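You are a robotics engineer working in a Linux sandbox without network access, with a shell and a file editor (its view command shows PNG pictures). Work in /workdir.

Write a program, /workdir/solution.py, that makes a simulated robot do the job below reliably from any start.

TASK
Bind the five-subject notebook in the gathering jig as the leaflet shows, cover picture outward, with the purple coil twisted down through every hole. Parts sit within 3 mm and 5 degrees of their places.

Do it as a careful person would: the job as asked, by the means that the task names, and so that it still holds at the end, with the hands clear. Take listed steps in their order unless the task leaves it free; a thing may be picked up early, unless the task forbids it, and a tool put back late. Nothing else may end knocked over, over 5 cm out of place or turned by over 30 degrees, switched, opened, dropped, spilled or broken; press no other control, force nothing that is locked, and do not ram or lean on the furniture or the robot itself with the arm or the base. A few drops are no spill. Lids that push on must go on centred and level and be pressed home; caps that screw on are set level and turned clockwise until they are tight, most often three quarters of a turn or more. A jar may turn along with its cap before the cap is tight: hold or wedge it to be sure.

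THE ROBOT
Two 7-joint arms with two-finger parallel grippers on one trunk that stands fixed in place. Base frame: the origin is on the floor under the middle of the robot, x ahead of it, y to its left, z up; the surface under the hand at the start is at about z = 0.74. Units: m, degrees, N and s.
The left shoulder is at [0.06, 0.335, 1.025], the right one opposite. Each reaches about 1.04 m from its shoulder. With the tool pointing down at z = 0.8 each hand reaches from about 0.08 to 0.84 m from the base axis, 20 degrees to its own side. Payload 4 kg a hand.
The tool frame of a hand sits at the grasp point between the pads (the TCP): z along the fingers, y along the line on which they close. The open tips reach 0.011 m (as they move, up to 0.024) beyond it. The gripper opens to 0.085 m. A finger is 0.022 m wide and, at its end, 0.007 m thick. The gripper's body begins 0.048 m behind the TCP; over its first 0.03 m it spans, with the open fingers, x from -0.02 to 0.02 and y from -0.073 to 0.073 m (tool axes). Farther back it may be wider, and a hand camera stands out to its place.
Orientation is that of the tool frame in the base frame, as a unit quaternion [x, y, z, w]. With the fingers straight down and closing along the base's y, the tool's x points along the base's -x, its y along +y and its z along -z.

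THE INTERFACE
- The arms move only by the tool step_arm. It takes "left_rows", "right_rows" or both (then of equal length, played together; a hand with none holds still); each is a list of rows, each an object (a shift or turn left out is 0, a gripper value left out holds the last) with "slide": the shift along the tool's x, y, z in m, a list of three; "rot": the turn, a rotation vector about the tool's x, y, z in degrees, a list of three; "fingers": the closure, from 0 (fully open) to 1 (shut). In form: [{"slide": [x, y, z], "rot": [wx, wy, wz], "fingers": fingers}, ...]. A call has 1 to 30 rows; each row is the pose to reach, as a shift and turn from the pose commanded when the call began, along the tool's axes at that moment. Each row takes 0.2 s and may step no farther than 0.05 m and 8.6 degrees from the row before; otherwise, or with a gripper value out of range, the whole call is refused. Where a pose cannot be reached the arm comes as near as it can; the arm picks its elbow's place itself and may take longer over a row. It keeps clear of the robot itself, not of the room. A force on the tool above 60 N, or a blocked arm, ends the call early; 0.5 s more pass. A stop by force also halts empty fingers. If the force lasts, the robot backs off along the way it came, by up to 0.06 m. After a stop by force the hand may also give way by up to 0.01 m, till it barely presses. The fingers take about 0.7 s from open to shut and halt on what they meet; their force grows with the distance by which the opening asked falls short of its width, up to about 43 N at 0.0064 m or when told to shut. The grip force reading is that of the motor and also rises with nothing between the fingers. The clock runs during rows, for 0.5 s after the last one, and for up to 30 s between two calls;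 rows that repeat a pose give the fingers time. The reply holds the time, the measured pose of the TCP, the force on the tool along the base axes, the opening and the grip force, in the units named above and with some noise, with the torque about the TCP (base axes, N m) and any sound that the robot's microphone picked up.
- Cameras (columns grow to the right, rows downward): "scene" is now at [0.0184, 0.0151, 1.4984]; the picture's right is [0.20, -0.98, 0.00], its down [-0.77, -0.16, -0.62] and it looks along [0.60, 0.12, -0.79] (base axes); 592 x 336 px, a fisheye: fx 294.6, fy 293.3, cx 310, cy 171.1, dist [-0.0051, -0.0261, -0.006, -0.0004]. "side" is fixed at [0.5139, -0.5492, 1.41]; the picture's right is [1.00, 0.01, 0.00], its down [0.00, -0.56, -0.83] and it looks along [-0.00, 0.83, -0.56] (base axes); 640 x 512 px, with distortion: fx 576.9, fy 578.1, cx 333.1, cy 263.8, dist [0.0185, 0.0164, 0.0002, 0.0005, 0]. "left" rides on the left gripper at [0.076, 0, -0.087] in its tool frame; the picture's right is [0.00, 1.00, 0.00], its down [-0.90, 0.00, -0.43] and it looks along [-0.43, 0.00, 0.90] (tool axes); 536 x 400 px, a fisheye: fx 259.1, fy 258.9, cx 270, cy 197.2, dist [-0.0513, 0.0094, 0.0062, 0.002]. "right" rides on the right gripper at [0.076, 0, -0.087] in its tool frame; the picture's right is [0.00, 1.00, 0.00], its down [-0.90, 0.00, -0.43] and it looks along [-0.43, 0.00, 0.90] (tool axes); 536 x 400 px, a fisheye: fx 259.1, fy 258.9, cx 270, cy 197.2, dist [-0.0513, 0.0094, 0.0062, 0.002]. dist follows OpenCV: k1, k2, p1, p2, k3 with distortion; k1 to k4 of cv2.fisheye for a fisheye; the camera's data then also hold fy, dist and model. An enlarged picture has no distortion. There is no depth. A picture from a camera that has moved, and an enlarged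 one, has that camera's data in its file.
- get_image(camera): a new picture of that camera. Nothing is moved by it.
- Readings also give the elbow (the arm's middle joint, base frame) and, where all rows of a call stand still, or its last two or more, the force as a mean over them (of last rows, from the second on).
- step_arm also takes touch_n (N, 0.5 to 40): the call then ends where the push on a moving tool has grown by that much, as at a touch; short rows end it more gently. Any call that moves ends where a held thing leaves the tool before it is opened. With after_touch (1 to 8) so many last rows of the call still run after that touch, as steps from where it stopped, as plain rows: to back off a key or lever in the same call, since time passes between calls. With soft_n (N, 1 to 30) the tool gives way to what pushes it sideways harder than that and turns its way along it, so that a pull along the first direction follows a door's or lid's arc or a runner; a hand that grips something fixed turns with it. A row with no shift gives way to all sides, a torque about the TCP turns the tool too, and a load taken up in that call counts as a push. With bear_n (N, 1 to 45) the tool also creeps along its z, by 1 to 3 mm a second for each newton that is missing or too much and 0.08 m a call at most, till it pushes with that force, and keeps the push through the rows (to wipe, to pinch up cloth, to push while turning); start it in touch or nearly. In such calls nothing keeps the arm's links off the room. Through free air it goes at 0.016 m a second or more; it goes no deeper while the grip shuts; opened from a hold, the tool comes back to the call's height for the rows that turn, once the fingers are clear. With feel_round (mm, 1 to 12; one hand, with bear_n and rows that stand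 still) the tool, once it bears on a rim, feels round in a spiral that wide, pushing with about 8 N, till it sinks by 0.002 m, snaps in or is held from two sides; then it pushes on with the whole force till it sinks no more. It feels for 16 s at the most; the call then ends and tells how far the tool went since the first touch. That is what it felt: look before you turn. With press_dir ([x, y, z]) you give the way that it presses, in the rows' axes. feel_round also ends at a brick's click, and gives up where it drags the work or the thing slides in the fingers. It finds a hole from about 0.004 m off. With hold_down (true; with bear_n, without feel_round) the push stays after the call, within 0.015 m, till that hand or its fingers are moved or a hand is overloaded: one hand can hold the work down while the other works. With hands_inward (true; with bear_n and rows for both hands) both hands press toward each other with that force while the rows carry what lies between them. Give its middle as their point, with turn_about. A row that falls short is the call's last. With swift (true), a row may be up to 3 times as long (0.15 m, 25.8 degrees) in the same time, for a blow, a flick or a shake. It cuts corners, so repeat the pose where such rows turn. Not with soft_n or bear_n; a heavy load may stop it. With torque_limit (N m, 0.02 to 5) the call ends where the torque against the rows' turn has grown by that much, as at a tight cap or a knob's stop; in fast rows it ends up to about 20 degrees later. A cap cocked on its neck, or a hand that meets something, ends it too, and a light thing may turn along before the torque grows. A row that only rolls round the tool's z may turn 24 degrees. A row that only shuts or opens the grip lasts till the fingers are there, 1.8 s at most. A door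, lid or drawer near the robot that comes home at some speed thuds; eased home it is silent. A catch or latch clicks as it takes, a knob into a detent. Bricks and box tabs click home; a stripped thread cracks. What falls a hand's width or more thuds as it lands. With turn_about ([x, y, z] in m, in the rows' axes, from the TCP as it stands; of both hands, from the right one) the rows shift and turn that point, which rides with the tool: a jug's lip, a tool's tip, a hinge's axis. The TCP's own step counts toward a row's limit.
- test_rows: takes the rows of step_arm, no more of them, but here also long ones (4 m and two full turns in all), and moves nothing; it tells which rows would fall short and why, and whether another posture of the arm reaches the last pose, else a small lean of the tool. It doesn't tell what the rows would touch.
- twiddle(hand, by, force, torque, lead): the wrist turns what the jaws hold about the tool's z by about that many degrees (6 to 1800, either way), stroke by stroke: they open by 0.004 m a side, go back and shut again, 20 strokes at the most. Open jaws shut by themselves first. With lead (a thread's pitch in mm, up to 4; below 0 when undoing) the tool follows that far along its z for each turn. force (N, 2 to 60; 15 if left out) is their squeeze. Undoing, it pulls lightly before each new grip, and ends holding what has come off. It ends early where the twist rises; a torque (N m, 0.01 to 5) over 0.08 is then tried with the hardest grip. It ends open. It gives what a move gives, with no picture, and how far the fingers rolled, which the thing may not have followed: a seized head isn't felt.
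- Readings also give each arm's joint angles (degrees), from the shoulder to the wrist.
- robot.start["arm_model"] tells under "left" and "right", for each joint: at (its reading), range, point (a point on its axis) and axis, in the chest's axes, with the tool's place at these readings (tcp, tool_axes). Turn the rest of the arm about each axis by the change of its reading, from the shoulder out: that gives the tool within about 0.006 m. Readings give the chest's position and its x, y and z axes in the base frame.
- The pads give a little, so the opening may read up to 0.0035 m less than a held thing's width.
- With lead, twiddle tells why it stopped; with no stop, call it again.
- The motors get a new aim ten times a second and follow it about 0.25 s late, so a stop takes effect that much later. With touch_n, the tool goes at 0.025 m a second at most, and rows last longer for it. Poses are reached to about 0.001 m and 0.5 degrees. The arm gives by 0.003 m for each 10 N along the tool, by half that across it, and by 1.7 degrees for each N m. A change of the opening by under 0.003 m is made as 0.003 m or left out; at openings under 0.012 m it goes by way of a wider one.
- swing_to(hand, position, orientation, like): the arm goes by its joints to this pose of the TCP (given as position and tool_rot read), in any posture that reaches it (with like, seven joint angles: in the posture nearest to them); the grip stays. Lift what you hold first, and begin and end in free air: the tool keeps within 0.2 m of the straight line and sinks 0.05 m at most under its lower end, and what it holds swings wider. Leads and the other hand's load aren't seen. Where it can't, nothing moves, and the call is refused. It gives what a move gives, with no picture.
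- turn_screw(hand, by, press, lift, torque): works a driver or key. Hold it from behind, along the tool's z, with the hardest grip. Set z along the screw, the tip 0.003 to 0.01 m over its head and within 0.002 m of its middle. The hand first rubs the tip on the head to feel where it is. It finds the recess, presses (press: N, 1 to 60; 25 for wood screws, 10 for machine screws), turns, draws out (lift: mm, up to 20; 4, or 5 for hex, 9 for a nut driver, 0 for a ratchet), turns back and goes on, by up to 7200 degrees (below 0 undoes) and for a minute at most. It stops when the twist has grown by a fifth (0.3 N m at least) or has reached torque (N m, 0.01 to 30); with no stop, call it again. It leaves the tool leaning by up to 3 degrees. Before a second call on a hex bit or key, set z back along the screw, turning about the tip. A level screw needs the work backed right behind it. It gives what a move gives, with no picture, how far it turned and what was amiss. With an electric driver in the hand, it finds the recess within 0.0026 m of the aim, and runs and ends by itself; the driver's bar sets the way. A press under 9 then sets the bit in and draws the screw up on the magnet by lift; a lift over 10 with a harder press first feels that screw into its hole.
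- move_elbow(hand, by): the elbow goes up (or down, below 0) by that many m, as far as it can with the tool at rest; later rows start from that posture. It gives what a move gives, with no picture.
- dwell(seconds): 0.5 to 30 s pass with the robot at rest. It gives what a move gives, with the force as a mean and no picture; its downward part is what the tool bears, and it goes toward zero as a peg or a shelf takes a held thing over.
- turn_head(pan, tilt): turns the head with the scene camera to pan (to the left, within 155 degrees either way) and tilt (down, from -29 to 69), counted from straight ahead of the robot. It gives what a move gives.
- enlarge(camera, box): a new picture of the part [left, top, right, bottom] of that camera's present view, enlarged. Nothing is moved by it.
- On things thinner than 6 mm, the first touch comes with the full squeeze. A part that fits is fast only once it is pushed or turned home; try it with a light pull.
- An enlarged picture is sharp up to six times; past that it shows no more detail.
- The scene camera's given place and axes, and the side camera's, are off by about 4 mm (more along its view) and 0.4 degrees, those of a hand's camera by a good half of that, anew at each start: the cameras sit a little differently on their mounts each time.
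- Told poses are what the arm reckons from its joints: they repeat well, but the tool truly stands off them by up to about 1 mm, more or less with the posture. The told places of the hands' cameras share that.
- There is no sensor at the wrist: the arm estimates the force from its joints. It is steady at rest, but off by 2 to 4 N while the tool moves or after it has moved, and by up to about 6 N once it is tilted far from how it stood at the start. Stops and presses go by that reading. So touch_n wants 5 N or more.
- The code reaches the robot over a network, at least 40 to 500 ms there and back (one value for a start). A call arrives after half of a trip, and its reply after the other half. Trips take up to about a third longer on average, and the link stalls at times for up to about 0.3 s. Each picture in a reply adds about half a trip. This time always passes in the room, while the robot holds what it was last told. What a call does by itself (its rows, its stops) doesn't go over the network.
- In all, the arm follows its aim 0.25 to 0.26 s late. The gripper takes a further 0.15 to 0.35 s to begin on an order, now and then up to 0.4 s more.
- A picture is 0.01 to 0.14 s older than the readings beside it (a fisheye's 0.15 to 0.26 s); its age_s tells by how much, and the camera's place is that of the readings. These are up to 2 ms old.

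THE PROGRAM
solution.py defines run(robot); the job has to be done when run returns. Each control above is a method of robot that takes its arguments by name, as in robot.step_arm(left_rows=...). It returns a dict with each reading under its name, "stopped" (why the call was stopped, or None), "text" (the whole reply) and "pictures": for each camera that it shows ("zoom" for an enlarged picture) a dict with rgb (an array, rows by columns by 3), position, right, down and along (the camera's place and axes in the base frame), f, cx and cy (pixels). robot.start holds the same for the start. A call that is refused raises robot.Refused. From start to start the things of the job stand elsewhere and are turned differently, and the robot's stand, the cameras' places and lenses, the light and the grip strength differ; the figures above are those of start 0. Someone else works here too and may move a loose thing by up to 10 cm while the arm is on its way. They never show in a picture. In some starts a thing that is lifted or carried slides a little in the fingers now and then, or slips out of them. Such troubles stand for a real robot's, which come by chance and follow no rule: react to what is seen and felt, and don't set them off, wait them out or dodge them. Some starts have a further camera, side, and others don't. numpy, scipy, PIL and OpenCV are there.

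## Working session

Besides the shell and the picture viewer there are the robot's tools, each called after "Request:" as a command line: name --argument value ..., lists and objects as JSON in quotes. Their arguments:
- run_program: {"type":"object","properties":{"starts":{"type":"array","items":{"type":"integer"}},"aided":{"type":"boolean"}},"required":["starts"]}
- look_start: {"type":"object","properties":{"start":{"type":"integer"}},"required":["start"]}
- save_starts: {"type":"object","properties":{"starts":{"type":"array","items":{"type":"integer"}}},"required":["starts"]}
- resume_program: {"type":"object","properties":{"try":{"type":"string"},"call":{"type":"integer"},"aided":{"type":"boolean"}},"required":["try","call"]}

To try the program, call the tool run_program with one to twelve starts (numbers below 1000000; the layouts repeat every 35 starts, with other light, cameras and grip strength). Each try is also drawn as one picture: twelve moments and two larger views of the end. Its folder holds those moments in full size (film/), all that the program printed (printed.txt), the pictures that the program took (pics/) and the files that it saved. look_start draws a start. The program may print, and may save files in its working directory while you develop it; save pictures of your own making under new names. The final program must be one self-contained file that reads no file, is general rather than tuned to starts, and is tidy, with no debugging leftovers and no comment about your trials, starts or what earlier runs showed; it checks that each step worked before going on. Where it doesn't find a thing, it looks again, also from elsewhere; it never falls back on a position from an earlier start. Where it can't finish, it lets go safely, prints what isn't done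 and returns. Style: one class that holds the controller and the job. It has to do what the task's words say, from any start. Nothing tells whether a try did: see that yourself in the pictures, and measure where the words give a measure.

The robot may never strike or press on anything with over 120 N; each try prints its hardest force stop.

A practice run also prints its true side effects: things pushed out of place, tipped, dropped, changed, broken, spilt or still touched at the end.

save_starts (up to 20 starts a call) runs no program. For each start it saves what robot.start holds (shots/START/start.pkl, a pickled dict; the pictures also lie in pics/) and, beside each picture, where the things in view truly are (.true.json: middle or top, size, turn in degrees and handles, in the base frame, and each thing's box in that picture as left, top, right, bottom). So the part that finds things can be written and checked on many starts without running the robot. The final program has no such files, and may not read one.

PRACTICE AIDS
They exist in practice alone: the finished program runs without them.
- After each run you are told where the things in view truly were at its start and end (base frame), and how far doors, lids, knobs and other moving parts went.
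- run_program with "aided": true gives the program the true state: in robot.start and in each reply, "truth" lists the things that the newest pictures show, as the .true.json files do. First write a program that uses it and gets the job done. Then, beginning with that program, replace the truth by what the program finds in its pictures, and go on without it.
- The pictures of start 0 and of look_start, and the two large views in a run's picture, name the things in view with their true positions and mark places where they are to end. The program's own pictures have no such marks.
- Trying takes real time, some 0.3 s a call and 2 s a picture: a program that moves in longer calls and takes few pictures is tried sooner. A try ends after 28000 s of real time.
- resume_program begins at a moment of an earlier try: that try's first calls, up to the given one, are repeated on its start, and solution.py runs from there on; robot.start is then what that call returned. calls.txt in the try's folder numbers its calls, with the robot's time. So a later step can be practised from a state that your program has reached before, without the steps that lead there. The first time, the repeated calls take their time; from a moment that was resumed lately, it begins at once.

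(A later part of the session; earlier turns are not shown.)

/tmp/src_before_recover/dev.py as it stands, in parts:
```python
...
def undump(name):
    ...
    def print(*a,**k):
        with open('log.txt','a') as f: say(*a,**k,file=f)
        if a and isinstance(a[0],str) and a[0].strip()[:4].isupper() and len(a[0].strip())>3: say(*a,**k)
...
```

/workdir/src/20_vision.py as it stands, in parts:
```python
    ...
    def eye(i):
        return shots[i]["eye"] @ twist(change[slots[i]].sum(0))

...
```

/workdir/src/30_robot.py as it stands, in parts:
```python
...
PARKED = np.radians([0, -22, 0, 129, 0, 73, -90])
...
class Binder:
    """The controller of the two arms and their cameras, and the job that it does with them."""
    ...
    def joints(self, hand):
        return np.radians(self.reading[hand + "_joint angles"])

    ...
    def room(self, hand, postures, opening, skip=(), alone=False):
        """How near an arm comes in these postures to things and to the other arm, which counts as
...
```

Request:
run_program --starts '[288,289,290,291,292,293,294,295,296,297,298,299]' --aided true

```text
start 288: the program ran to its end; ended at 1414 s after 777 calls; force stops 0; side effects: none; picture: runs/049_start288/film.png
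truly, at the start (base frame, m): back board middle [0.552, -0.036, 0.829], turned -87.0 degrees; punched section middle [0.747, 0.337, 0.829], turned -81.0 degrees; punched section middle [0.676, -0.029, 0.829], turned -87.0 degrees; punched section middle [0.624, 0.318, 0.829], turned -81.0 degrees; punched section middle [0.49, -0.04, 0.829], turned -87.0 degrees; punched section middle [0.614, -0.032, 0.829], turned -87.0 degrees; front cover middle [0.686, 0.327, 0.829], turned -81.0 degrees; short binding coil middle [0.549, 0.307, 0.837], turned -82.0 degrees; collating rack middle [0.573, -0.035, 0.77], turned -87.0 degrees; sample board middle [0.513, -0.228, 0.755], turned -90.0 degrees; sample board middle [0.513, -0.31, 0.755], turned -90.0 degrees; sample board middle [0.669, -0.228, 0.755], turned -91.0 degrees; drying rack middle [0.591, -0.31, 0.747], turned -90.0 degrees; sample board middle [0.513, -0.392, 0.755], turned -91.0 degrees; sample board middle [0.669, -0.31, 0.755], turned -89.0 degrees; collating rack middle [0.645, 0.321, 0.78], turned -81.0 degrees
truly, at the end (base frame, m): back board middle [0.62, 0.14, 0.843], turned -90.0 degrees; punched section middle [0.618, 0.139, 0.843], turned -90.0 degrees; punched section middle [0.615, 0.139, 0.844], turned -90.0 degrees; punched section middle [0.613, 0.139, 0.844], turned -90.0 degrees; punched section middle [0.611, 0.139, 0.845], turned -90.0 degrees; punched section middle [0.608, 0.139, 0.845], turned -90.0 degrees; front cover middle [0.606, 0.141, 0.845], turned -90.0 degrees; short binding coil middle [0.614, 0.196, 0.843], turned -92.0 degrees; sample board middle [0.513, -0.31, 0.755], turned -90.0 degrees; sample board middle [0.513, -0.392, 0.755], turned -91.0 degrees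; sample board middle [0.513, -0.228, 0.755], turned -90.0 degrees; back cover middle [0.483, -0.52, 0.774], turned 180.0 degrees; cover rest middle [0.483, -0.52, 0.747], turned -90.0 degrees
AGAIN tamp
INSPECT -3.8 0.6 0.2 2.2 0.81
INSPECT -1.3 1.3 0.3 1.9 0.87
T b(-1.1 1.1 -0.5|0 80) p(-3.0 0.1 -0.8|0 80) p(-6.2 0.1 -0.4|0 80) p(-8.1 0.1 -0.7|0 80) p(-10.3 0.1 -0.1|0 80) p(-13.2 0.1 -0.6|0 80) f(-15.2 2.1 -0.9|0 80) s(-7.0 57.1 -1.5|-2 80)

start 289: the program ran to its end; ended at 1490 s after 774 calls; force stops 0; side effects: none; picture: runs/049_start289/film.png
truly, at the start (base frame, m): back board middle [0.571, 0.011, 0.829], turned -81.0 degrees; punched section middle [0.665, 0.44, 0.829], turned -105.0 degrees; punched section middle [0.693, 0.031, 0.829], turned -81.0 degrees; punched section middle [0.545, 0.472, 0.829], turned -105.0 degrees; punched section middle [0.509, 0.002, 0.829], turned -81.0 degrees; punched section middle [0.632, 0.021, 0.829], turned -81.0 degrees; front cover middle [0.606, 0.456, 0.829], turned -105.0 degrees; short binding coil middle [0.472, 0.492, 0.837], turned -105.0 degrees; sample board middle [0.463, -0.128, 0.755], turned -90.0 degrees; sample board middle [0.463, -0.21, 0.755], turned -90.0 degrees; collating rack middle [0.566, 0.466, 0.78], turned -105.0 degrees; drying rack middle [0.541, -0.21, 0.747], turned -90.0 degrees; sample board middle [0.619, -0.128, 0.755], turned -91.0 degrees; sample board middle [0.463, -0.292, 0.755], turned -91.0 degrees; collating rack middle [0.592, 0.015, 0.77], turned -81.0 degrees; sample board middle [0.619, -0.21, 0.755], turned -89.0 degrees
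truly, at the end (base frame, m): back board middle [0.57, 0.24, 0.843], turned -90.0 degrees; punched section middle [0.568, 0.239, 0.843], turned -90.0 degrees; punched section middle [0.565, 0.239, 0.844], turned -90.0 degrees; punched section middle [0.563, 0.239, 0.844], turned -90.0 degrees; punched section middle [0.561, 0.239, 0.845], turned -90.0 degrees; punched section middle [0.558, 0.239, 0.845], turned -89.0 degrees; front cover middle [0.555, 0.24, 0.846], turned -89.0 degrees; short binding coil middle [0.562, 0.296, 0.844], turned -89.0 degrees; back cover middle [0.433, -0.42, 0.774], turned 180.0 degrees; cover rest middle [0.433, -0.42, 0.747], turned -90.0 degrees; sample board middle [0.463, -0.292, 0.755], turned -91.0 degrees; sample board middle [0.463, -0.21, 0.755], turned -90.0 degrees; sample board middle [0.463, -0.128, 0.755], turned -90.0 degrees; sample board middle [0.463, -0.548, 0.755], turned -90.0 degrees; drying rack middle [0.541, -0.21, 0.747], turned -90.0 degrees
AGAIN tamp
INSPECT 1.7 0.4 0.3 2.2 0.88
T b(-1.1 1.1 -0.5|0 80) p(-3.0 0.1 -0.8|0 80) p(-6.2 0.1 -0.4|0 80) p(-8.1 0.1 -0.7|0 80) p(-10.3 0.1 -0.1|0 80) p(-13.2 0.1 -0.6|1 80) f(-16.4 1.1 -0.1|1 80) s(-9.1 57.1 -0.9|1 79)

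start 290: the program ran to its end; ended at 1410 s after 746 calls; force stops 0; side effects: none; picture: runs/049_start290/film.png
truly, at the start (base frame, m): back board middle [0.555, -0.065, 0.829], turned -82.0 degrees; punched section middle [0.737, 0.319, 0.829], turned -100.0 degrees; punched section middle [0.677, -0.047, 0.829], turned -82.0 degrees; punched section middle [0.615, 0.341, 0.829], turned -100.0 degrees; punched section middle [0.493, -0.074, 0.829], turned -82.0 degrees; punched section middle [0.616, -0.056, 0.829], turned -82.0 degrees; front cover middle [0.676, 0.33, 0.829], turned -100.0 degrees; short binding coil middle [0.54, 0.355, 0.837], turned -100.0 degrees; sample board middle [0.513, -0.228, 0.755], turned -90.0 degrees; collating rack middle [0.576, -0.062, 0.77], turned -82.0 degrees; sample board middle [0.513, -0.31, 0.755], turned -90.0 degrees; drying rack middle [0.591, -0.31, 0.747], turned -90.0 degrees; sample board middle [0.669, -0.228, 0.755], turned -91.0 degrees; sample board middle [0.513, -0.392, 0.755], turned -91.0 degrees; sample board middle [0.669, -0.31, 0.755], turned -89.0 degrees
truly, at the end (base frame, m): back board middle [0.62, 0.139, 0.843], turned -90.0 degrees; punched section middle [0.618, 0.139, 0.843], turned -90.0 degrees; punched section middle [0.615, 0.139, 0.844], turned -90.0 degrees; punched section middle [0.613, 0.139, 0.844], turned -90.0 degrees; punched section middle [0.611, 0.139, 0.845], turned -90.0 degrees; punched section middle [0.608, 0.139, 0.845], turned -90.0 degrees; front cover middle [0.606, 0.14, 0.845], turned -90.0 degrees; short binding coil middle [0.614, 0.196, 0.844], turned -87.0 degrees; sample board middle [0.513, -0.31, 0.755], turned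 -90.0 degrees; sample board middle [0.513, -0.392, 0.755], turned -91.0 degrees; sample board middle [0.513, -0.228, 0.755], turned -90.0 degrees; back cover middle [0.483, -0.52, 0.774], turned 180.0 degrees; cover rest middle [0.483, -0.52, 0.747], turned -90.0 degrees
INSPECT 2.7 0.4 0.5 1.7 0.84
T b(-1.1 0.1 -0.5|0 80) p(-3.0 0.1 -0.8|0 80) p(-6.2 0.1 -0.4|0 80) p(-8.1 0.1 -0.7|0 80) p(-10.3 0.1 -0.1|0 80) p(-13.2 0.1 -0.6|0 80) f(-15.2 1.1 -0.9|0 80) s(-7.2 57.1 -0.5|3 79)

start 291: the program ran to its end; ended at 1589 s after 815 calls; force stops 0; side effects: none; picture: runs/049_start291/film.png
truly, at the start (base frame, m): back board middle [0.62, -0.02, 0.829], turned -63.0 degrees; punched section middle [0.753, 0.354, 0.829], turned -111.0 degrees; punched section middle [0.73, 0.037, 0.829], turned -63.0 degrees; punched section middle [0.638, 0.398, 0.829], turned -111.0 degrees; punched section middle [0.564, -0.048, 0.829], turned -63.0 degrees; punched section middle [0.675, 0.008, 0.829], turned -63.0 degrees; front cover middle [0.696, 0.376, 0.829], turned -111.0 degrees; short binding coil middle [0.567, 0.425, 0.837], turned -111.0 degrees; sample board middle [0.563, -0.178, 0.755], turned -90.0 degrees; collating rack middle [0.658, 0.391, 0.78], turned -111.0 degrees; sample board middle [0.563, -0.26, 0.755], turned -90.0 degrees; collating rack middle [0.638, -0.01, 0.77], turned -63.0 degrees; sample board middle [0.563, -0.342, 0.755], turned -91.0 degrees; drying rack middle [0.641, -0.26, 0.747], turned -90.0 degrees; sample board middle [0.719, -0.178, 0.755], turned -91.0 degrees
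truly, at the end (base frame, m): back board middle [0.67, 0.19, 0.843], turned -90.0 degrees; punched section middle [0.668, 0.189, 0.843], turned -90.0 degrees; punched section middle [0.666, 0.189, 0.844], turned -90.0 degrees; punched section middle [0.663, 0.189, 0.844], turned -90.0 degrees; punched section middle [0.661, 0.189, 0.845], turned -90.0 degrees; punched section middle [0.658, 0.189, 0.845], turned -90.0 degrees; front cover middle [0.656, 0.19, 0.845], turned -90.0 degrees; short binding coil middle [0.664, 0.246, 0.843], turned -91.0 degrees; back cover middle [0.533, -0.47, 0.774], turned 180.0 degrees; sample board middle [0.563, -0.342, 0.755], turned -91.0 degrees; sample board middle [0.563, -0.26, 0.755], turned -90.0 degrees; cover rest middle [0.533, -0.47, 0.747], turned -90.0 degrees
DRAWN 0.0178
INSPECT -4.8 1.3 0.1 0.9 0.91
INSPECT -0.3 1.3 0.1 0.7 0.85
T b(-1.1 1.1 -0.5|0 80) p(-3.0 0.1 -0.8|0 80) p(-5.2 0.1 -0.2|0 80) p(-8.1 0.1 -0.7|0 80) p(-10.3 0.1 -0.1|0 80) p(-13.2 0.1 -0.6|0 80) f(-15.2 1.1 -0.9|0 80) s(-7.0 57.1 -1.5|-1 79)

start 292: the program ran to its end; ended at 1541 s after 780 calls; force stops 0; side effects: none; picture: runs/049_start292/film.png
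truly, at the start (base frame, m): back board middle [0.599, -0.074, 0.829], turned -106.0 degrees; punched section middle [0.76, 0.318, 0.829], turned -105.0 degrees; punched section middle [0.718, -0.108, 0.829], turned -106.0 degrees; punched section middle [0.641, 0.351, 0.829], turned -105.0 degrees; punched section middle [0.539, -0.057, 0.829], turned -106.0 degrees; punched section middle [0.659, -0.091, 0.829], turned -106.0 degrees; front cover middle [0.701, 0.335, 0.829], turned -105.0 degrees; short binding coil middle [0.568, 0.371, 0.837], turned -105.0 degrees; sample board middle [0.563, -0.228, 0.755], turned -90.0 degrees; sample board middle [0.563, -0.31, 0.755], turned -90.0 degrees; collating rack middle [0.619, -0.08, 0.77], turned -106.0 degrees; collating rack middle [0.661, 0.345, 0.78], turned -105.0 degrees
truly, at the end (base frame, m): back board middle [0.67, 0.139, 0.843], turned -90.0 degrees; punched section middle [0.668, 0.139, 0.843], turned -90.0 degrees; punched section middle [0.666, 0.139, 0.844], turned -90.0 degrees; punched section middle [0.663, 0.139, 0.844], turned -90.0 degrees; punched section middle [0.661, 0.139, 0.845], turned -90.0 degrees; punched section middle [0.658, 0.139, 0.845], turned -90.0 degrees; front cover middle [0.656, 0.141, 0.845], turned -90.0 degrees; short binding coil middle [0.665, 0.196, 0.843], turned -91.0 degrees; sample board middle [0.563, -0.31, 0.755], turned -90.0 degrees; sample board middle [0.563, -0.392, 0.755], turned -91.0 degrees
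DRAWN 0.0182
INSPECT -1.3 1.2 0.3 2.5 0.89
INSPECT 0.2 1.3 0.4 2.3 0.85
T b(-1.1 0.1 -0.5|0 80) p(-3.0 0.1 -0.8|0 80) p(-5.2 0.1 -0.2|0 80) p(-8.1 0.1 -0.7|0 80) p(-10.3 0.1 -0.1|0 80) p(-13.2 0.1 -0.6|0 80) f(-15.2 2.1 -0.9|0 80) s(-6.0 57.1 -1.3|-1 80)

start 293: the program ran to its end; ended at 1428 s after 775 calls; force stops 0; side effects: none; picture: runs/049_start293/film.png
truly, at the start (base frame, m): back board middle [0.564, 0.053, 0.829], turned -69.0 degrees; punched section middle [0.685, 0.463, 0.829], turned -83.0 degrees; punched section middle [0.68, 0.098, 0.829], turned -69.0 degrees; punched section middle [0.562, 0.448, 0.829], turned -83.0 degrees; punched section middle [0.506, 0.031, 0.829], turned -69.0 degrees; punched section middle [0.622, 0.076, 0.829], turned -69.0 degrees; front cover middle [0.624, 0.455, 0.829], turned -83.0 degrees; short binding coil middle [0.487, 0.439, 0.837], turned -83.0 degrees; collating rack middle [0.583, 0.45, 0.78], turned -83.0 degrees; sample board middle [0.463, -0.128, 0.755], turned -90.0 degrees; sample board middle [0.463, -0.21, 0.755], turned -90.0 degrees; collating rack middle [0.584, 0.061, 0.77], turned -69.0 degrees; drying rack middle [0.541, -0.21, 0.747], turned -90.0 degrees; sample board middle [0.619, -0.128, 0.755], turned -91.0 degrees; sample board middle [0.463, -0.292, 0.755], turned -91.0 degrees; leaflet middle [0.848, 0.255, 0.873], turned -89.0 degrees
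truly, at the end (base frame, m): back board middle [0.57, 0.239, 0.843], turned -90.0 degrees; punched section middle [0.568, 0.239, 0.843], turned -90.0 degrees; punched section middle [0.566, 0.239, 0.844], turned -90.0 degrees; punched section middle [0.563, 0.239, 0.844], turned -90.0 degrees; punched section middle [0.561, 0.239, 0.845], turned -90.0 degrees; punched section middle [0.558, 0.239, 0.845], turned -90.0 degrees; front cover middle [0.556, 0.241, 0.846], turned -90.0 degrees; short binding coil middle [0.564, 0.296, 0.844], turned -90.0 degrees; back cover middle [0.433, -0.42, 0.774], turned 180.0 degrees; cover rest middle [0.433, -0.42, 0.747], turned -90.0 degrees; sample board middle [0.463, -0.292, 0.755], turned -91.0 degrees; sample board middle [0.463, -0.21, 0.755], turned -90.0 degrees; sample board middle [0.463, -0.128, 0.755], turned -90.0 degrees; sample board middle [0.463, -0.548, 0.755], turned -90.0 degrees; drying rack middle [0.541, -0.21, 0.747], turned -90.0 degrees
INSPECT -1.3 0.6 0.3 2.8 0.81
INSPECT 1.7 1.1 0.7 2.6 0.9
INSPECT 0.7 1.0 0.4 2.4 0.82
T b(-1.1 0.1 -0.5|0 80) p(-3.0 0.1 -0.8|0 80) p(-5.2 0.1 -0.2|0 80) p(-8.1 0.1 -0.7|0 80) p(-10.3 0.1 -0.1|0 80) p(-13.2 0.1 -0.6|0 80) f(-15.4 2.1 0.0|0 80) s(-7.2 57.1 -0.5|0 80)

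start 294: the program ran to its end; ended at 1692 s after 797 calls; force stops 0; side effects: none; picture: runs/049_start294/film.png
truly, at the start (base frame, m): back board middle [0.58, -0.034, 0.829], turned -102.0 degrees; punched section middle [0.647, 0.452, 0.829], turned -68.0 degrees; punched section middle [0.701, -0.059, 0.829], turned -102.0 degrees; punched section middle [0.532, 0.406, 0.829], turned -68.0 degrees; punched section middle [0.519, -0.021, 0.829], turned -102.0 degrees; punched section middle [0.64, -0.046, 0.829], turned -102.0 degrees; front cover middle [0.59, 0.429, 0.829], turned -68.0 degrees; short binding coil middle [0.462, 0.377, 0.837], turned -68.0 degrees; sample board middle [0.463, -0.598, 0.755], turned -90.0 degrees; back cover middle [0.433, -0.47, 0.774], turned 180.0 degrees; drying rack middle [0.541, -0.68, 0.747], turned -90.0 degrees; cover rest middle [0.433, -0.47, 0.747], turned -90.0 degrees; title cover middle [0.619, -0.598, 0.755], turned -90.0 degrees; collating rack middle [0.552, 0.414, 0.78], turned -68.0 degrees; sample board middle [0.463, -0.342, 0.755], turned -91.0 degrees; sample board middle [0.619, -0.342, 0.755], turned -91.0 degrees
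truly, at the end (base frame, m): back board middle [0.57, 0.19, 0.843], turned -90.0 degrees; punched section middle [0.568, 0.189, 0.843], turned -90.0 degrees; punched section middle [0.566, 0.189, 0.844], turned -90.0 degrees; punched section middle [0.563, 0.189, 0.844], turned -90.0 degrees; punched section middle [0.561, 0.189, 0.845], turned -90.0 degrees; punched section middle [0.558, 0.19, 0.845], turned -90.0 degrees; front cover middle [0.556, 0.191, 0.846], turned -90.0 degrees; short binding coil middle [0.564, 0.246, 0.844], turned -91.0 degrees; sample board middle [0.463, -0.342, 0.755], turned -91.0 degrees; sample board middle [0.463, -0.26, 0.755], turned -90.0 degrees; back cover middle [0.433, -0.47, 0.774], turned 180.0 degrees; cover rest middle [0.433, -0.47, 0.747], turned -90.0 degrees; sample board middle [0.463, -0.178, 0.755], turned -90.0 degrees; drying rack middle [0.541, -0.26, 0.747], turned -90.0 degrees; collating rack middle [0.55, 0.413, 0.78], turned -68.0 degrees
INSPECT -2.3 0.7 0.3 3.0 0.85
INSPECT -1.8 0.9 0.3 2.8 0.91
INSPECT 0.2 0.2 0.4 3.0 0.83
INSPECT -0.3 0.7 0.1 2.2 0.84
T b(-1.1 1.1 -0.5|0 80) p(-3.0 0.1 -0.8|0 80) p(-5.2 0.1 -0.2|0 80) p(-8.1 0.1 -0.7|0 80) p(-10.3 0.1 -0.1|0 80) p(-13.2 1.1 -0.6|0 80) f(-15.4 2.1 0.0|0 80) s(-7.2 57.1 -0.5|-1 79)

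start 295: the program ran to its end; ended at 1530 s after 756 calls; force stops 0; side effects: none; picture: runs/049_start295/film.png
truly, at the start (base frame, m): back board middle [0.565, -0.031, 0.829], turned -71.0 degrees; punched section middle [0.667, 0.408, 0.829], turned -75.0 degrees; punched section middle [0.681, 0.01, 0.829], turned -71.0 degrees; punched section middle [0.547, 0.377, 0.829], turned -75.0 degrees; punched section middle [0.506, -0.052, 0.829], turned -71.0 degrees; punched section middle [0.623, -0.011, 0.829], turned -71.0 degrees; front cover middle [0.608, 0.392, 0.829], turned -75.0 degrees; short binding coil middle [0.474, 0.357, 0.837], turned -76.0 degrees; collating rack middle [0.568, 0.382, 0.78], turned -75.0 degrees; sample board middle [0.463, -0.178, 0.755], turned -90.0 degrees; collating rack middle [0.585, -0.024, 0.77], turned -71.0 degrees; sample board middle [0.463, -0.26, 0.755], turned -90.0 degrees; sample board middle [0.619, -0.178, 0.755], turned -91.0 degrees; drying rack middle [0.541, -0.26, 0.747], turned -90.0 degrees; sample board middle [0.619, -0.26, 0.755], turned -89.0 degrees
truly, at the end (base frame, m): back board middle [0.57, 0.189, 0.843], turned -90.0 degrees; punched section middle [0.568, 0.189, 0.843], turned -90.0 degrees; punched section middle [0.565, 0.189, 0.844], turned -90.0 degrees; punched section middle [0.563, 0.189, 0.844], turned -90.0 degrees; punched section middle [0.561, 0.189, 0.845], turned -90.0 degrees; punched section middle [0.558, 0.189, 0.845], turned -90.0 degrees; front cover middle [0.556, 0.191, 0.846], turned -91.0 degrees; short binding coil middle [0.565, 0.246, 0.843], turned -91.0 degrees; sample board middle [0.463, -0.342, 0.755], turned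 -91.0 degrees; sample board middle [0.463, -0.26, 0.755], turned -90.0 degrees; back cover middle [0.433, -0.47, 0.774], turned 180.0 degrees; cover rest middle [0.433, -0.47, 0.747], turned -90.0 degrees; sample board middle [0.463, -0.178, 0.755], turned -90.0 degrees; drying rack middle [0.541, -0.26, 0.747], turned -90.0 degrees
INSPECT -0.8 1.0 0.4 1.9 0.87
T b(-1.1 0.1 -0.5|0 80) p(-3.0 0.1 -0.8|0 80) p(-6.2 0.1 -0.4|0 80) p(-8.1 0.1 -0.7|0 80) p(-10.3 0.1 -0.1|0 80) p(-13.2 0.1 -0.6|0 80) f(-15.4 2.1 0.0|-1 80) s(-6.0 57.1 -1.3|-1 79)

start 296: the program ran to its end; ended at 1546 s after 741 calls; force stops 0; side effects: none; picture: runs/049_start296/film.png
truly, at the start (base frame, m): back board middle [0.534, -0.007, 0.829], turned -87.0 degrees; punched section middle [0.689, 0.468, 0.829], turned -78.0 degrees; punched section middle [0.658, -0.001, 0.829], turned -87.0 degrees; punched section middle [0.568, 0.442, 0.829], turned -78.0 degrees; punched section middle [0.472, -0.009, 0.829], turned -87.0 degrees; punched section middle [0.596, -0.004, 0.829], turned -87.0 degrees; front cover middle [0.629, 0.455, 0.829], turned -78.0 degrees; short binding coil middle [0.494, 0.426, 0.837], turned -78.0 degrees; sample board middle [0.463, -0.128, 0.755], turned -90.0 degrees; sample board middle [0.463, -0.21, 0.755], turned -90.0 degrees; collating rack middle [0.589, 0.446, 0.78], turned -78.0 degrees; collating rack middle [0.555, -0.006, 0.77], turned -87.0 degrees; drying rack middle [0.541, -0.21, 0.747], turned -90.0 degrees; sample board middle [0.619, -0.128, 0.755], turned -91.0 degrees; sample board middle [0.463, -0.292, 0.755], turned -91.0 degrees; sample board middle [0.619, -0.21, 0.755], turned -89.0 degrees
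truly, at the end (base frame, m): back board middle [0.57, 0.239, 0.843], turned -90.0 degrees; punched section middle [0.568, 0.239, 0.843], turned -90.0 degrees; punched section middle [0.566, 0.239, 0.844], turned -90.0 degrees; punched section middle [0.563, 0.239, 0.844], turned -90.0 degrees; punched section middle [0.561, 0.239, 0.845], turned -90.0 degrees; punched section middle [0.558, 0.239, 0.845], turned -90.0 degrees; front cover middle [0.556, 0.24, 0.846], turned -90.0 degrees; short binding coil middle [0.564, 0.296, 0.844], turned -92.0 degrees; back cover middle [0.433, -0.42, 0.774], turned 180.0 degrees; cover rest middle [0.433, -0.42, 0.747], turned -90.0 degrees; sample board middle [0.463, -0.292, 0.755], turned -91.0 degrees; sample board middle [0.463, -0.21, 0.755], turned -90.0 degrees; sample board middle [0.463, -0.128, 0.755], turned -90.0 degrees; sample board middle [0.463, -0.548, 0.755], turned -90.0 degrees; drying rack middle [0.541, -0.21, 0.747], turned -90.0 degrees
INSPECT -1.8 1.3 0.2 1.4 0.91
T b(-1.1 0.1 -0.5|0 80) p(-3.0 0.1 -0.8|0 80) p(-5.2 0.1 -0.2|0 80) p(-8.1 0.1 -0.7|0 80) p(-10.3 0.1 -0.1|0 80) p(-13.2 0.1 -0.6|0 80) f(-15.4 1.1 0.0|0 80) s(-7.2 57.1 -0.5|-2 79)

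start 297: the program ran to its end; ended at 1686 s after 775 calls; force stops 0; side effects: none; picture: runs/049_start297/film.png
truly, at the start (base frame, m): back board middle [0.595, 0.027, 0.829], turned -101.0 degrees; punched section middle [0.712, 0.404, 0.829], turned -100.0 degrees; punched section middle [0.716, 0.003, 0.829], turned -101.0 degrees; punched section middle [0.59, 0.425, 0.829], turned -100.0 degrees; punched section middle [0.533, 0.038, 0.829], turned -101.0 degrees; punched section middle [0.655, 0.015, 0.829], turned -101.0 degrees; front cover middle [0.652, 0.415, 0.829], turned -100.0 degrees; short binding coil middle [0.516, 0.439, 0.837], turned -100.0 degrees; sample board middle [0.563, -0.178, 0.755], turned -90.0 degrees; sample board middle [0.563, -0.26, 0.755], turned -90.0 degrees; collating rack middle [0.611, 0.422, 0.78], turned -100.0 degrees; collating rack middle [0.615, 0.023, 0.77], turned -101.0 degrees
truly, at the end (base frame, m): back board middle [0.67, 0.19, 0.843], turned -90.0 degrees; punched section middle [0.668, 0.189, 0.843], turned -90.0 degrees; punched section middle [0.666, 0.189, 0.844], turned -90.0 degrees; punched section middle [0.663, 0.189, 0.844], turned -90.0 degrees; punched section middle [0.661, 0.189, 0.845], turned -90.0 degrees; punched section middle [0.658, 0.189, 0.845], turned -89.0 degrees; front cover middle [0.656, 0.19, 0.846], turned -89.0 degrees; short binding coil middle [0.663, 0.246, 0.844], turned -88.0 degrees; back cover middle [0.533, -0.47, 0.774], turned 180.0 degrees; sample board middle [0.563, -0.342, 0.755], turned -91.0 degrees; sample board middle [0.563, -0.26, 0.755], turned -90.0 degrees; cover rest middle [0.533, -0.47, 0.747], turned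 -90.0 degrees
MISSED back board
INSPECT 2.2 1.0 0.3 2.2 0.84
T b(-1.1 1.1 -0.5|0 80) p(-3.0 0.1 -0.8|0 80) p(-5.2 0.1 -0.2|0 80) p(-8.1 0.1 -0.7|0 80) p(-10.3 0.1 -0.1|0 80) p(-13.2 0.1 -0.6|1 80) f(-15.4 1.1 0.0|1 80) s(-8.1 57.1 -0.7|2 80)

start 298: the program ran to its end; ended at 1486 s after 751 calls; force stops 0; side effects: none; picture: runs/049_start298/film.png
truly, at the start (base frame, m): back board middle [0.656, -0.047, 0.829], turned -80.0 degrees; punched section middle [0.715, 0.402, 0.829], turned -81.0 degrees; punched section middle [0.778, -0.027, 0.829], turned -80.0 degrees; punched section middle [0.593, 0.382, 0.829], turned -81.0 degrees; punched section middle [0.594, -0.058, 0.829], turned -80.0 degrees; punched section middle [0.717, -0.037, 0.829], turned -80.0 degrees; front cover middle [0.654, 0.392, 0.829], turned -81.0 degrees; short binding coil middle [0.518, 0.37, 0.837], turned -81.0 degrees; collating rack middle [0.614, 0.385, 0.78], turned -81.0 degrees; sample board middle [0.563, -0.228, 0.755], turned -90.0 degrees; sample board middle [0.563, -0.31, 0.755], turned -90.0 degrees; collating rack middle [0.677, -0.044, 0.77], turned -80.0 degrees
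truly, at the end (base frame, m): back board middle [0.67, 0.14, 0.843], turned -90.0 degrees; punched section middle [0.668, 0.139, 0.843], turned -90.0 degrees; punched section middle [0.666, 0.139, 0.844], turned -90.0 degrees; punched section middle [0.663, 0.139, 0.844], turned -90.0 degrees; punched section middle [0.661, 0.139, 0.845], turned -90.0 degrees; punched section middle [0.658, 0.139, 0.845], turned -89.0 degrees; front cover middle [0.656, 0.14, 0.846], turned -89.0 degrees; short binding coil middle [0.663, 0.196, 0.844], turned -89.0 degrees; sample board middle [0.563, -0.31, 0.755], turned -90.0 degrees; sample board middle [0.563, -0.392, 0.755], turned -91.0 degrees
INSPECT 1.7 1.1 0.3 1.7 0.91
T b(-1.1 1.1 -0.5|0 80) p(-3.0 0.1 -0.8|0 80) p(-5.2 0.1 -0.2|0 80) p(-8.1 0.1 -0.7|0 80) p(-10.3 0.1 -0.1|0 80) p(-13.2 0.1 -0.6|1 80) f(-15.4 1.1 0.0|1 80) s(-8.1 57.1 -0.7|1 80)

start 299: the program ran to its end; ended at 1694 s after 768 calls; force stops 0; side effects: none; picture: runs/049_start299/film.png
truly, at the start (base frame, m): back board middle [0.627, -0.059, 0.829], turned -75.0 degrees; punched section middle [0.752, 0.382, 0.829], turned -85.0 degrees; punched section middle [0.747, -0.028, 0.829], turned -75.0 degrees; punched section middle [0.629, 0.372, 0.829], turned -85.0 degrees; punched section middle [0.567, -0.075, 0.829], turned -75.0 degrees; punched section middle [0.687, -0.044, 0.829], turned -75.0 degrees; front cover middle [0.691, 0.377, 0.829], turned -85.0 degrees; short binding coil middle [0.553, 0.366, 0.837], turned -85.0 degrees; collating rack middle [0.65, 0.374, 0.78], turned -85.0 degrees; sample board middle [0.513, -0.228, 0.755], turned -90.0 degrees; collating rack middle [0.647, -0.054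, 0.77], turned -75.0 degrees; sample board middle [0.513, -0.31, 0.755], turned -90.0 degrees; sample board middle [0.669, -0.228, 0.755], turned -91.0 degrees
truly, at the end (base frame, m): back board middle [0.62, 0.14, 0.843], turned -90.0 degrees; punched section middle [0.618, 0.139, 0.843], turned -90.0 degrees; punched section middle [0.616, 0.139, 0.844], turned -90.0 degrees; punched section middle [0.613, 0.139, 0.844], turned -90.0 degrees; punched section middle [0.611, 0.139, 0.845], turned -90.0 degrees; punched section middle [0.608, 0.139, 0.845], turned -90.0 degrees; front cover middle [0.606, 0.14, 0.845], turned -90.0 degrees; short binding coil middle [0.613, 0.197, 0.843], turned -91.0 degrees; sample board middle [0.513, -0.31, 0.755], turned -90.0 degrees; sample board middle [0.513, -0.392, 0.755], turned -91.0 degrees; sample board middle [0.513, -0.228, 0.755], turned -90.0 degrees; back cover middle [0.483, -0.52, 0.774], turned 180.0 degrees; cover rest middle [0.483, -0.52, 0.747], turned -90.0 degrees
DRAWN 0.0207
INSPECT 4.2 1.1 0.3 1.5 0.88
INSPECT -0.8 0.7 0.3 1.2 0.93
T b(-1.1 1.1 -0.5|0 80) p(-3.0 0.1 -0.8|0 80) p(-5.2 0.1 -0.2|0 80) p(-8.1 0.1 -0.7|0 80) p(-10.3 0.1 -0.1|0 80) p(-13.2 0.1 -0.6|0 80) f(-15.2 1.1 -0.9|0 80) s(-8.0 58.1 -1.7|-1 79)
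```

View /workdir/runs/049_start297/film.png

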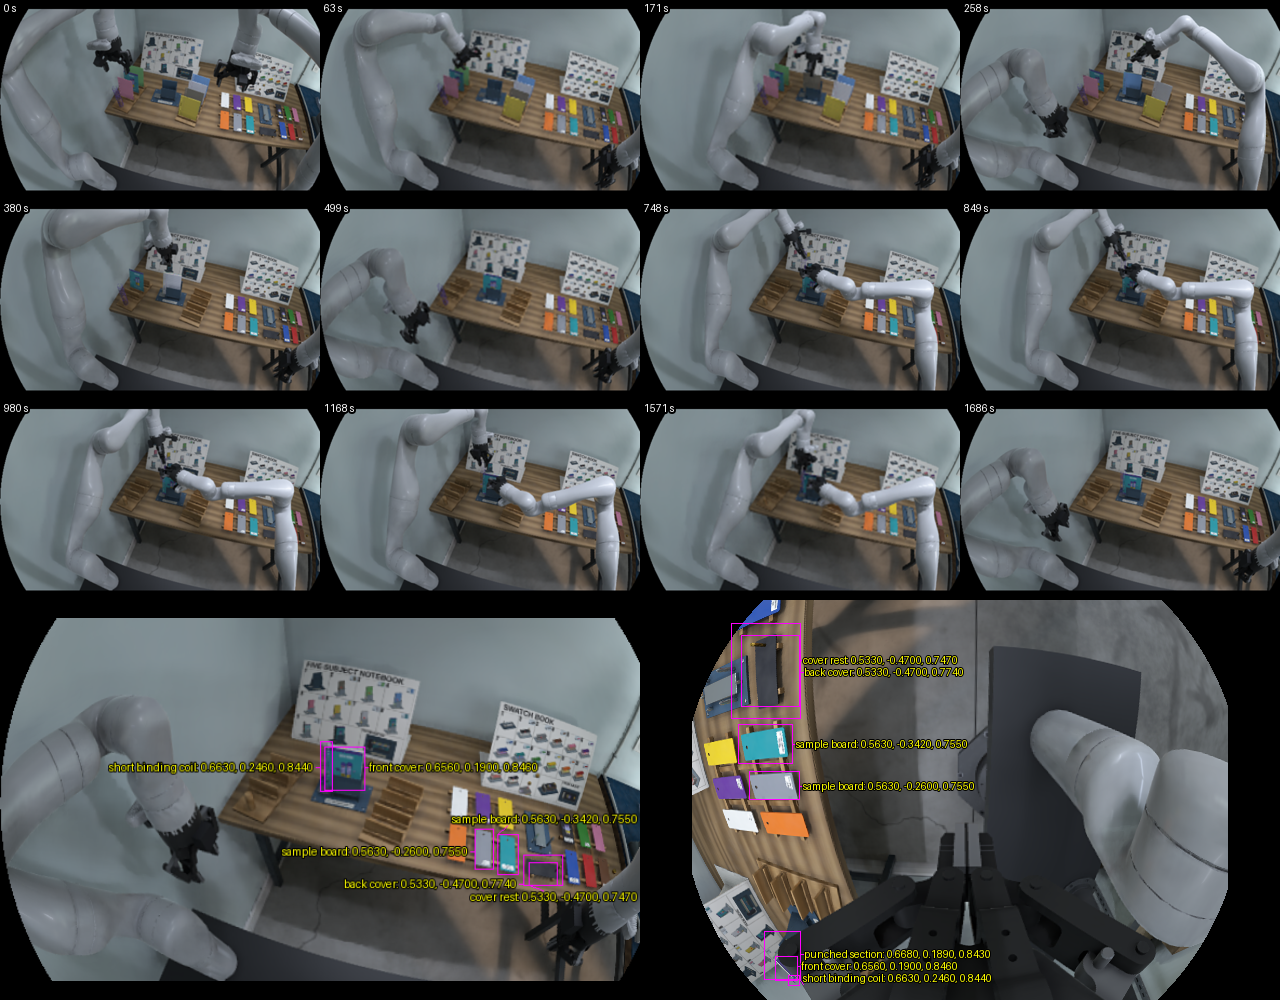

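```bash
cd /workdir; ls runs/049_start297; grep -n -B6 -A8 MISSED runs/049_start297/log.txt | cut -c1-220 | head -40
```

```text
calls.txt
film
film.png
finish.pkl
finish_log.pkl
gather.pkl
gather_log.pkl
log.txt
n001.jpg
n002.jpg
n003.jpg
n004.jpg
n005.jpg
n006.jpg
n007.jpg
n008.jpg
n009.jpg
n010.jpg
n011.jpg
n012.jpg
n013.jpg
n014.jpg
n015.jpg
n016.jpg
n017.jpg
n018.jpg
n019.jpg
n020.jpg
n021.jpg
n022.jpg
n023.jpg
n024.jpg
n025.jpg
n026.jpg
n027.jpg
n028.jpg
n029.jpg
n030.jpg
n031.jpg
n032.jpg
n033.jpg
n034.jpg
n035.jpg
n036.jpg
n037.jpg
n038.jpg
n039.jpg
n040.jpg
n041.jpg
n042.jpg
n043.jpg
n044.jpg
n045.jpg
n046.jpg
n047.jpg
p0.pkl
p0_log.pkl
p1500.pkl
p1500_log.pkl
p3000.pkl
p3000_log.pkl
p4500.pkl
p4500_log.pkl
pics
printed.txt
solution.py
square_stack.pkl
square_stack_log.pkl
start_coil.pkl
start_coil_log.pkl
survey.pkl
thread.pkl
thread_log.pkl
6-saved survey 133.8
7- find back board None rack [ 0.17 -3.11 -0.31] 0.48 sheet [-0.06  0.07  0.   -0.07 -0.56  0.56] 0.50 True
8-   [n001 t134]
9-plan back board left 0 1 15 [  30.   45.    1.   47.   -0.   87. -109.]
10- find back board left rack [-7.96 -0.58  0.02] 0.80 sheet [-0.16  1.37 -0.05 -0.11 -0.3   0.35] 0.65 True
11-   [n002 t143]
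12:MISSED back board
13-missed l 143.1 [0.5971, 0.0264, 1.0004] F [-1.5, 0.9, 1.2] T [-0.04, -0.18, -0.08] w 0.0424 j7 -109.2 
14- find back board None rack [-1.13 -0.84 -0.03] 0.86 sheet [-0.02 -0.07 -0.07 -0.11 -0.18 -0.31] 0.70 True
15-   [n003 t146]
16-plan back board left 0 1 15 [  30.   44.    0.   49.   -0.   86. -108.]
17- find back board left rack [1.35 0.52 0.06] 0.79 sheet [ 0.    1.36 -0.03 -0.09 -0.21 -0.13] 0.68 True
18-   [n004 t149]
19- find back board left rack [-0.16 -0.04  0.03] 0.83 sheet [ 0.04  1.21 -0.03 -0.11 -0.12 -0.2 ] 0.74 True
20-   [n005 t152]
```

```bash
cd /workdir; grep -v "\[n0" runs/048_start221/log.txt | grep -n -B12 -A3 "no free way" | cut -c1-200; echo; grep -v "\[n0" runs/048_start224/log.txt | grep -B8 -A3 "no place" | cut -c1-200; ls runs/048_start221/*.pkl runs/048_start224/*.pkl; cat tools/lib.py | head -30
```

```text
78- find green None rack [-0.83 -1.54  0.28] 0.49 sheet [ 0.02  0.44  0.01 -0.    0.09 -0.25] 0.05 False
79- marks [0.01 0.25 0.01 0.25] [0.06 0.06 0.01 0.01]
80- fallen [0.771 0.301 0.78 ] 31 0.9
81-   T b(-1.1 2.1 -0.5|0 80) p(110.3 112.1 -44.8|-21 32) p(47.6 -152.9 -6.1|30 78) p(-111.9 -243.9 -34.2|30 78) p(-14.2 -174.9 -35.3|30 128)
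82- options 22
83- handover right -45 1 [[-21.  25. -37. 101. -66.  56. 115.]
84- [-13.  22. -14.  66. -32.  94. -87.]]
85- pinch left 17.9 False [-20.   0.   0.] [-0.001 -0.023  0.018] [ 0.98  0.13 -0.13] [ 46.  49.  51. 141.  -8. -72.  70.]
86-at 0.0 l 531.6 [0.6944, 0.2938, 0.8137] F [-4.5, 1.1, 3.4] T [-0.05, 0.22, -0.36] w 0.0196 j7 66.1 
87-pinched l 533.9 [0.6945, 0.2935, 0.8135] F [-2.9, -0.7, 2.4] T [0.1, 0.21, 0.01] w 0.0024 j7 66.8 
88-lifted l 541.1 [0.6307, 0.3181, 0.9999] F [-3.6, -0.4, -0.1] T [0.07, -0.22, -0.19] w 0.0024 j7 70.6 
89-   T b(-1.1 2.1 -0.5|0 80) p(21.7 125.1 146.7|-30 17) p(47.6 -152.9 -6.1|30 78) p(-47.9 218.1 -23.0|-25 79) p(-111.9 -243.9 -34.2|30 78) p(-14.2 -174.9 -35.3|30 128) f(8.3 192.1 -13.1|-25 78)
90:SETBACK the left arm has no free way 541.1
91-   T b(-1.1 2.1 -0.5|0 80) p(21.7 125.1 146.7|-30 17) p(47.6 -152.9 -6.1|30 78) p(-47.9 218.1 -23.0|-25 79) p(-111.9 -243.9 -34.2|30 78) p(-14.2 -174.9 -35.3|30 128) f(8.3 192.1 -13.1|-25 78)
92-saved bad1 541.1
93-saved end 541.1

pinched r 676.6 [0.4856, 0.3343, 0.8712] F [0.4, 0.3, -3.4] T [0.47, -0.11, 0.14] w 0.0 j7 144.4 
lifted r 681.5 [0.4493, 0.3181, 0.9994] F [-0.1, 0.6, -2.6] T [0.49, -0.05, 0.05] w 0.0 j7 140.2 
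   T b(-3.0 3.1 -0.8|0 76) p(-5.2 2.1 -0.2|0 76) p(-8.1 3.1 -0.7|0 76) p(-35.9 223.1 -39.1|23 128) p(-73.5 -209.9 -27.5|-13 78) f(25.0 245.1 -10.1|23 78)
LOST again
lost r 681.5 [0.4493, 0.3181, 0.9994] F [-0.1, 0.6, -2.6] T [0.49, -0.05, 0.05] w 0.0 j7 140.2 
 marks [0.   0.01 0.   0.01] [ 0.01  0.01 -0.   -0.  ]
 fallen [0.514 0.397 0.838] 129 0.5
   T b(-3.0 3.1 -0.8|0 76) p(-5.2 2.1 -0.2|0 76) p(-8.1 3.1 -0.7|0 76) p(-35.9 223.1 -39.1|23 128) p(-73.5 -209.9 -27.5|-13 78) f(25.0 245.1 -10.1|23 78)
SETBACK the right camera has no place to look from 749.9
   T b(-3.0 3.1 -0.8|0 76) p(-5.2 2.1 -0.2|0 76) p(-8.1 3.1 -0.7|0 76) p(-35.9 223.1 -39.1|23 128) p(-73.5 -209.9 -27.5|-13 78) f(25.0 245.1 -10.1|23 78)
saved bad3 749.9
saved end 749.9
runs/048_start221/bad1.pkl
runs/048_start221/bad1_log.pkl
runs/048_start221/end.pkl
runs/048_start221/end_log.pkl
runs/048_start221/lost0.pkl
runs/048_start221/lost0_log.pkl
runs/048_start221/lost1.pkl
runs/048_start221/lost1_log.pkl
runs/048_start224/bad3.pkl
runs/048_start224/bad3_log.pkl
runs/048_start224/end.pkl
runs/048_start224/end_log.pkl
runs/048_start224/lost0.pkl
runs/048_start224/lost0_log.pkl
runs/048_start224/lost1.pkl
runs/048_start224/lost1_log.pkl
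runs/048_start224/lost2.pkl
runs/048_start224/lost2_log.pkl
runs/048_start224/lost3.pkl
runs/048_start224/lost3_log.pkl
import sys,pickle,glob,time,os
exec(''.join(open('/workdir/src/'+f).read() for f in sorted(os.listdir('/workdir/src')) if f[0].isdigit())+open('/workdir/src/dev.py').read())
class Fake:
    class Refused(Exception): pass
def fake(n):
    r=Fake(); r.start=pickle.load(open(f'/workdir/shots/{n}/start.pkl','rb')); return Binder(r)
```

```bash
cd /workdir; cat > /tmp/t221.py <<'EOF'
exec(open('/workdir/tools/lib.py').read())
b=Binder.__new__(Binder); b.__dict__.update(undump('runs/048_start221/bad1.pkl')); b.reading=b.last
hand='left'; joints=np.radians([-21,25,-37,101,-66,56,115])
start, opening = b.joints(hand), b.opening(hand)
print(np.degrees(start), b.loads.keys(), np.degrees(b.arms[hand]['range']))
print(b.room(hand,[start],opening),b.room(hand,[joints],opening))
up, aside = np.radians(-15) * np.eye(7)[1], np.radians(20) * np.eye(7)[0]
middle = (start + joints) / 2
folded = np.r_[PARKED[:6], middle[6]]
routes = [[], [middle + up], [start + up, joints + up], [middle + up + aside],[middle + up - aside], [folded], [start + up, folded, joints + up]]
def score(route):
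    stops = [start] + route + [joints]
    way = np.concatenate([np.linspace(a, c, 20) for a, c in zip(stops, stops[1:])])
    return b.room(hand, way, opening)
print([round(score(r),3) for r in routes])
t=time.time()
noise=np.random.default_rng(0).normal(size=(60,7))*0.35
print(np.round([score([middle+2*up+n]) for n in noise],3),time.time()-t)
print(np.round([score([start+k*up,joints+k*up]) for k in (2,3)],3))
EOF
python3 /tmp/t221.py
```

```text
[ 46.1  48.5  50.9 141.1  -7.4 -72.3  70.6] dict_keys(['left']) [[-175.  175.]
 [-126.  126.]
 [-175.  175.]
 [   2.  145.]
 [-175.  175.]
 [-117.  117.]
 [-175.  175.]]
0.01440571043086105 0.07637621011463763
[np.float64(-0.036), np.float64(-0.036), np.float64(-0.036), np.float64(-0.036), np.float64(-0.036), np.float64(-0.036), np.float64(-0.032)]
[-0.026 -0.015  0.014 -0.02  -0.03  -0.004 -0.036  0.005  0.014 -0.036 -0.035 -0.036 -0.036 -0.01  -0.043 -0.045 -0.032 -0.036 -0.036 -0.035 -0.036 -0.036 -0.036 -0.036
 -0.036 -0.043 -0.033  0.014 -0.036 -0.036 -0.036 -0.055 -0.044 -0.055 -0.055 -0.046  0.011 -0.038 -0.006 -0.043  0.014 -0.044 -0.036 -0.055 -0.007  0.014 -0.045 -0.034
 -0.036 -0.036 -0.044 -0.036 -0.036 -0.043 -0.001  0.014 -0.002  0.014 -0.036 -0.055] 0.8463830947875977
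[0.006 0.006]
```

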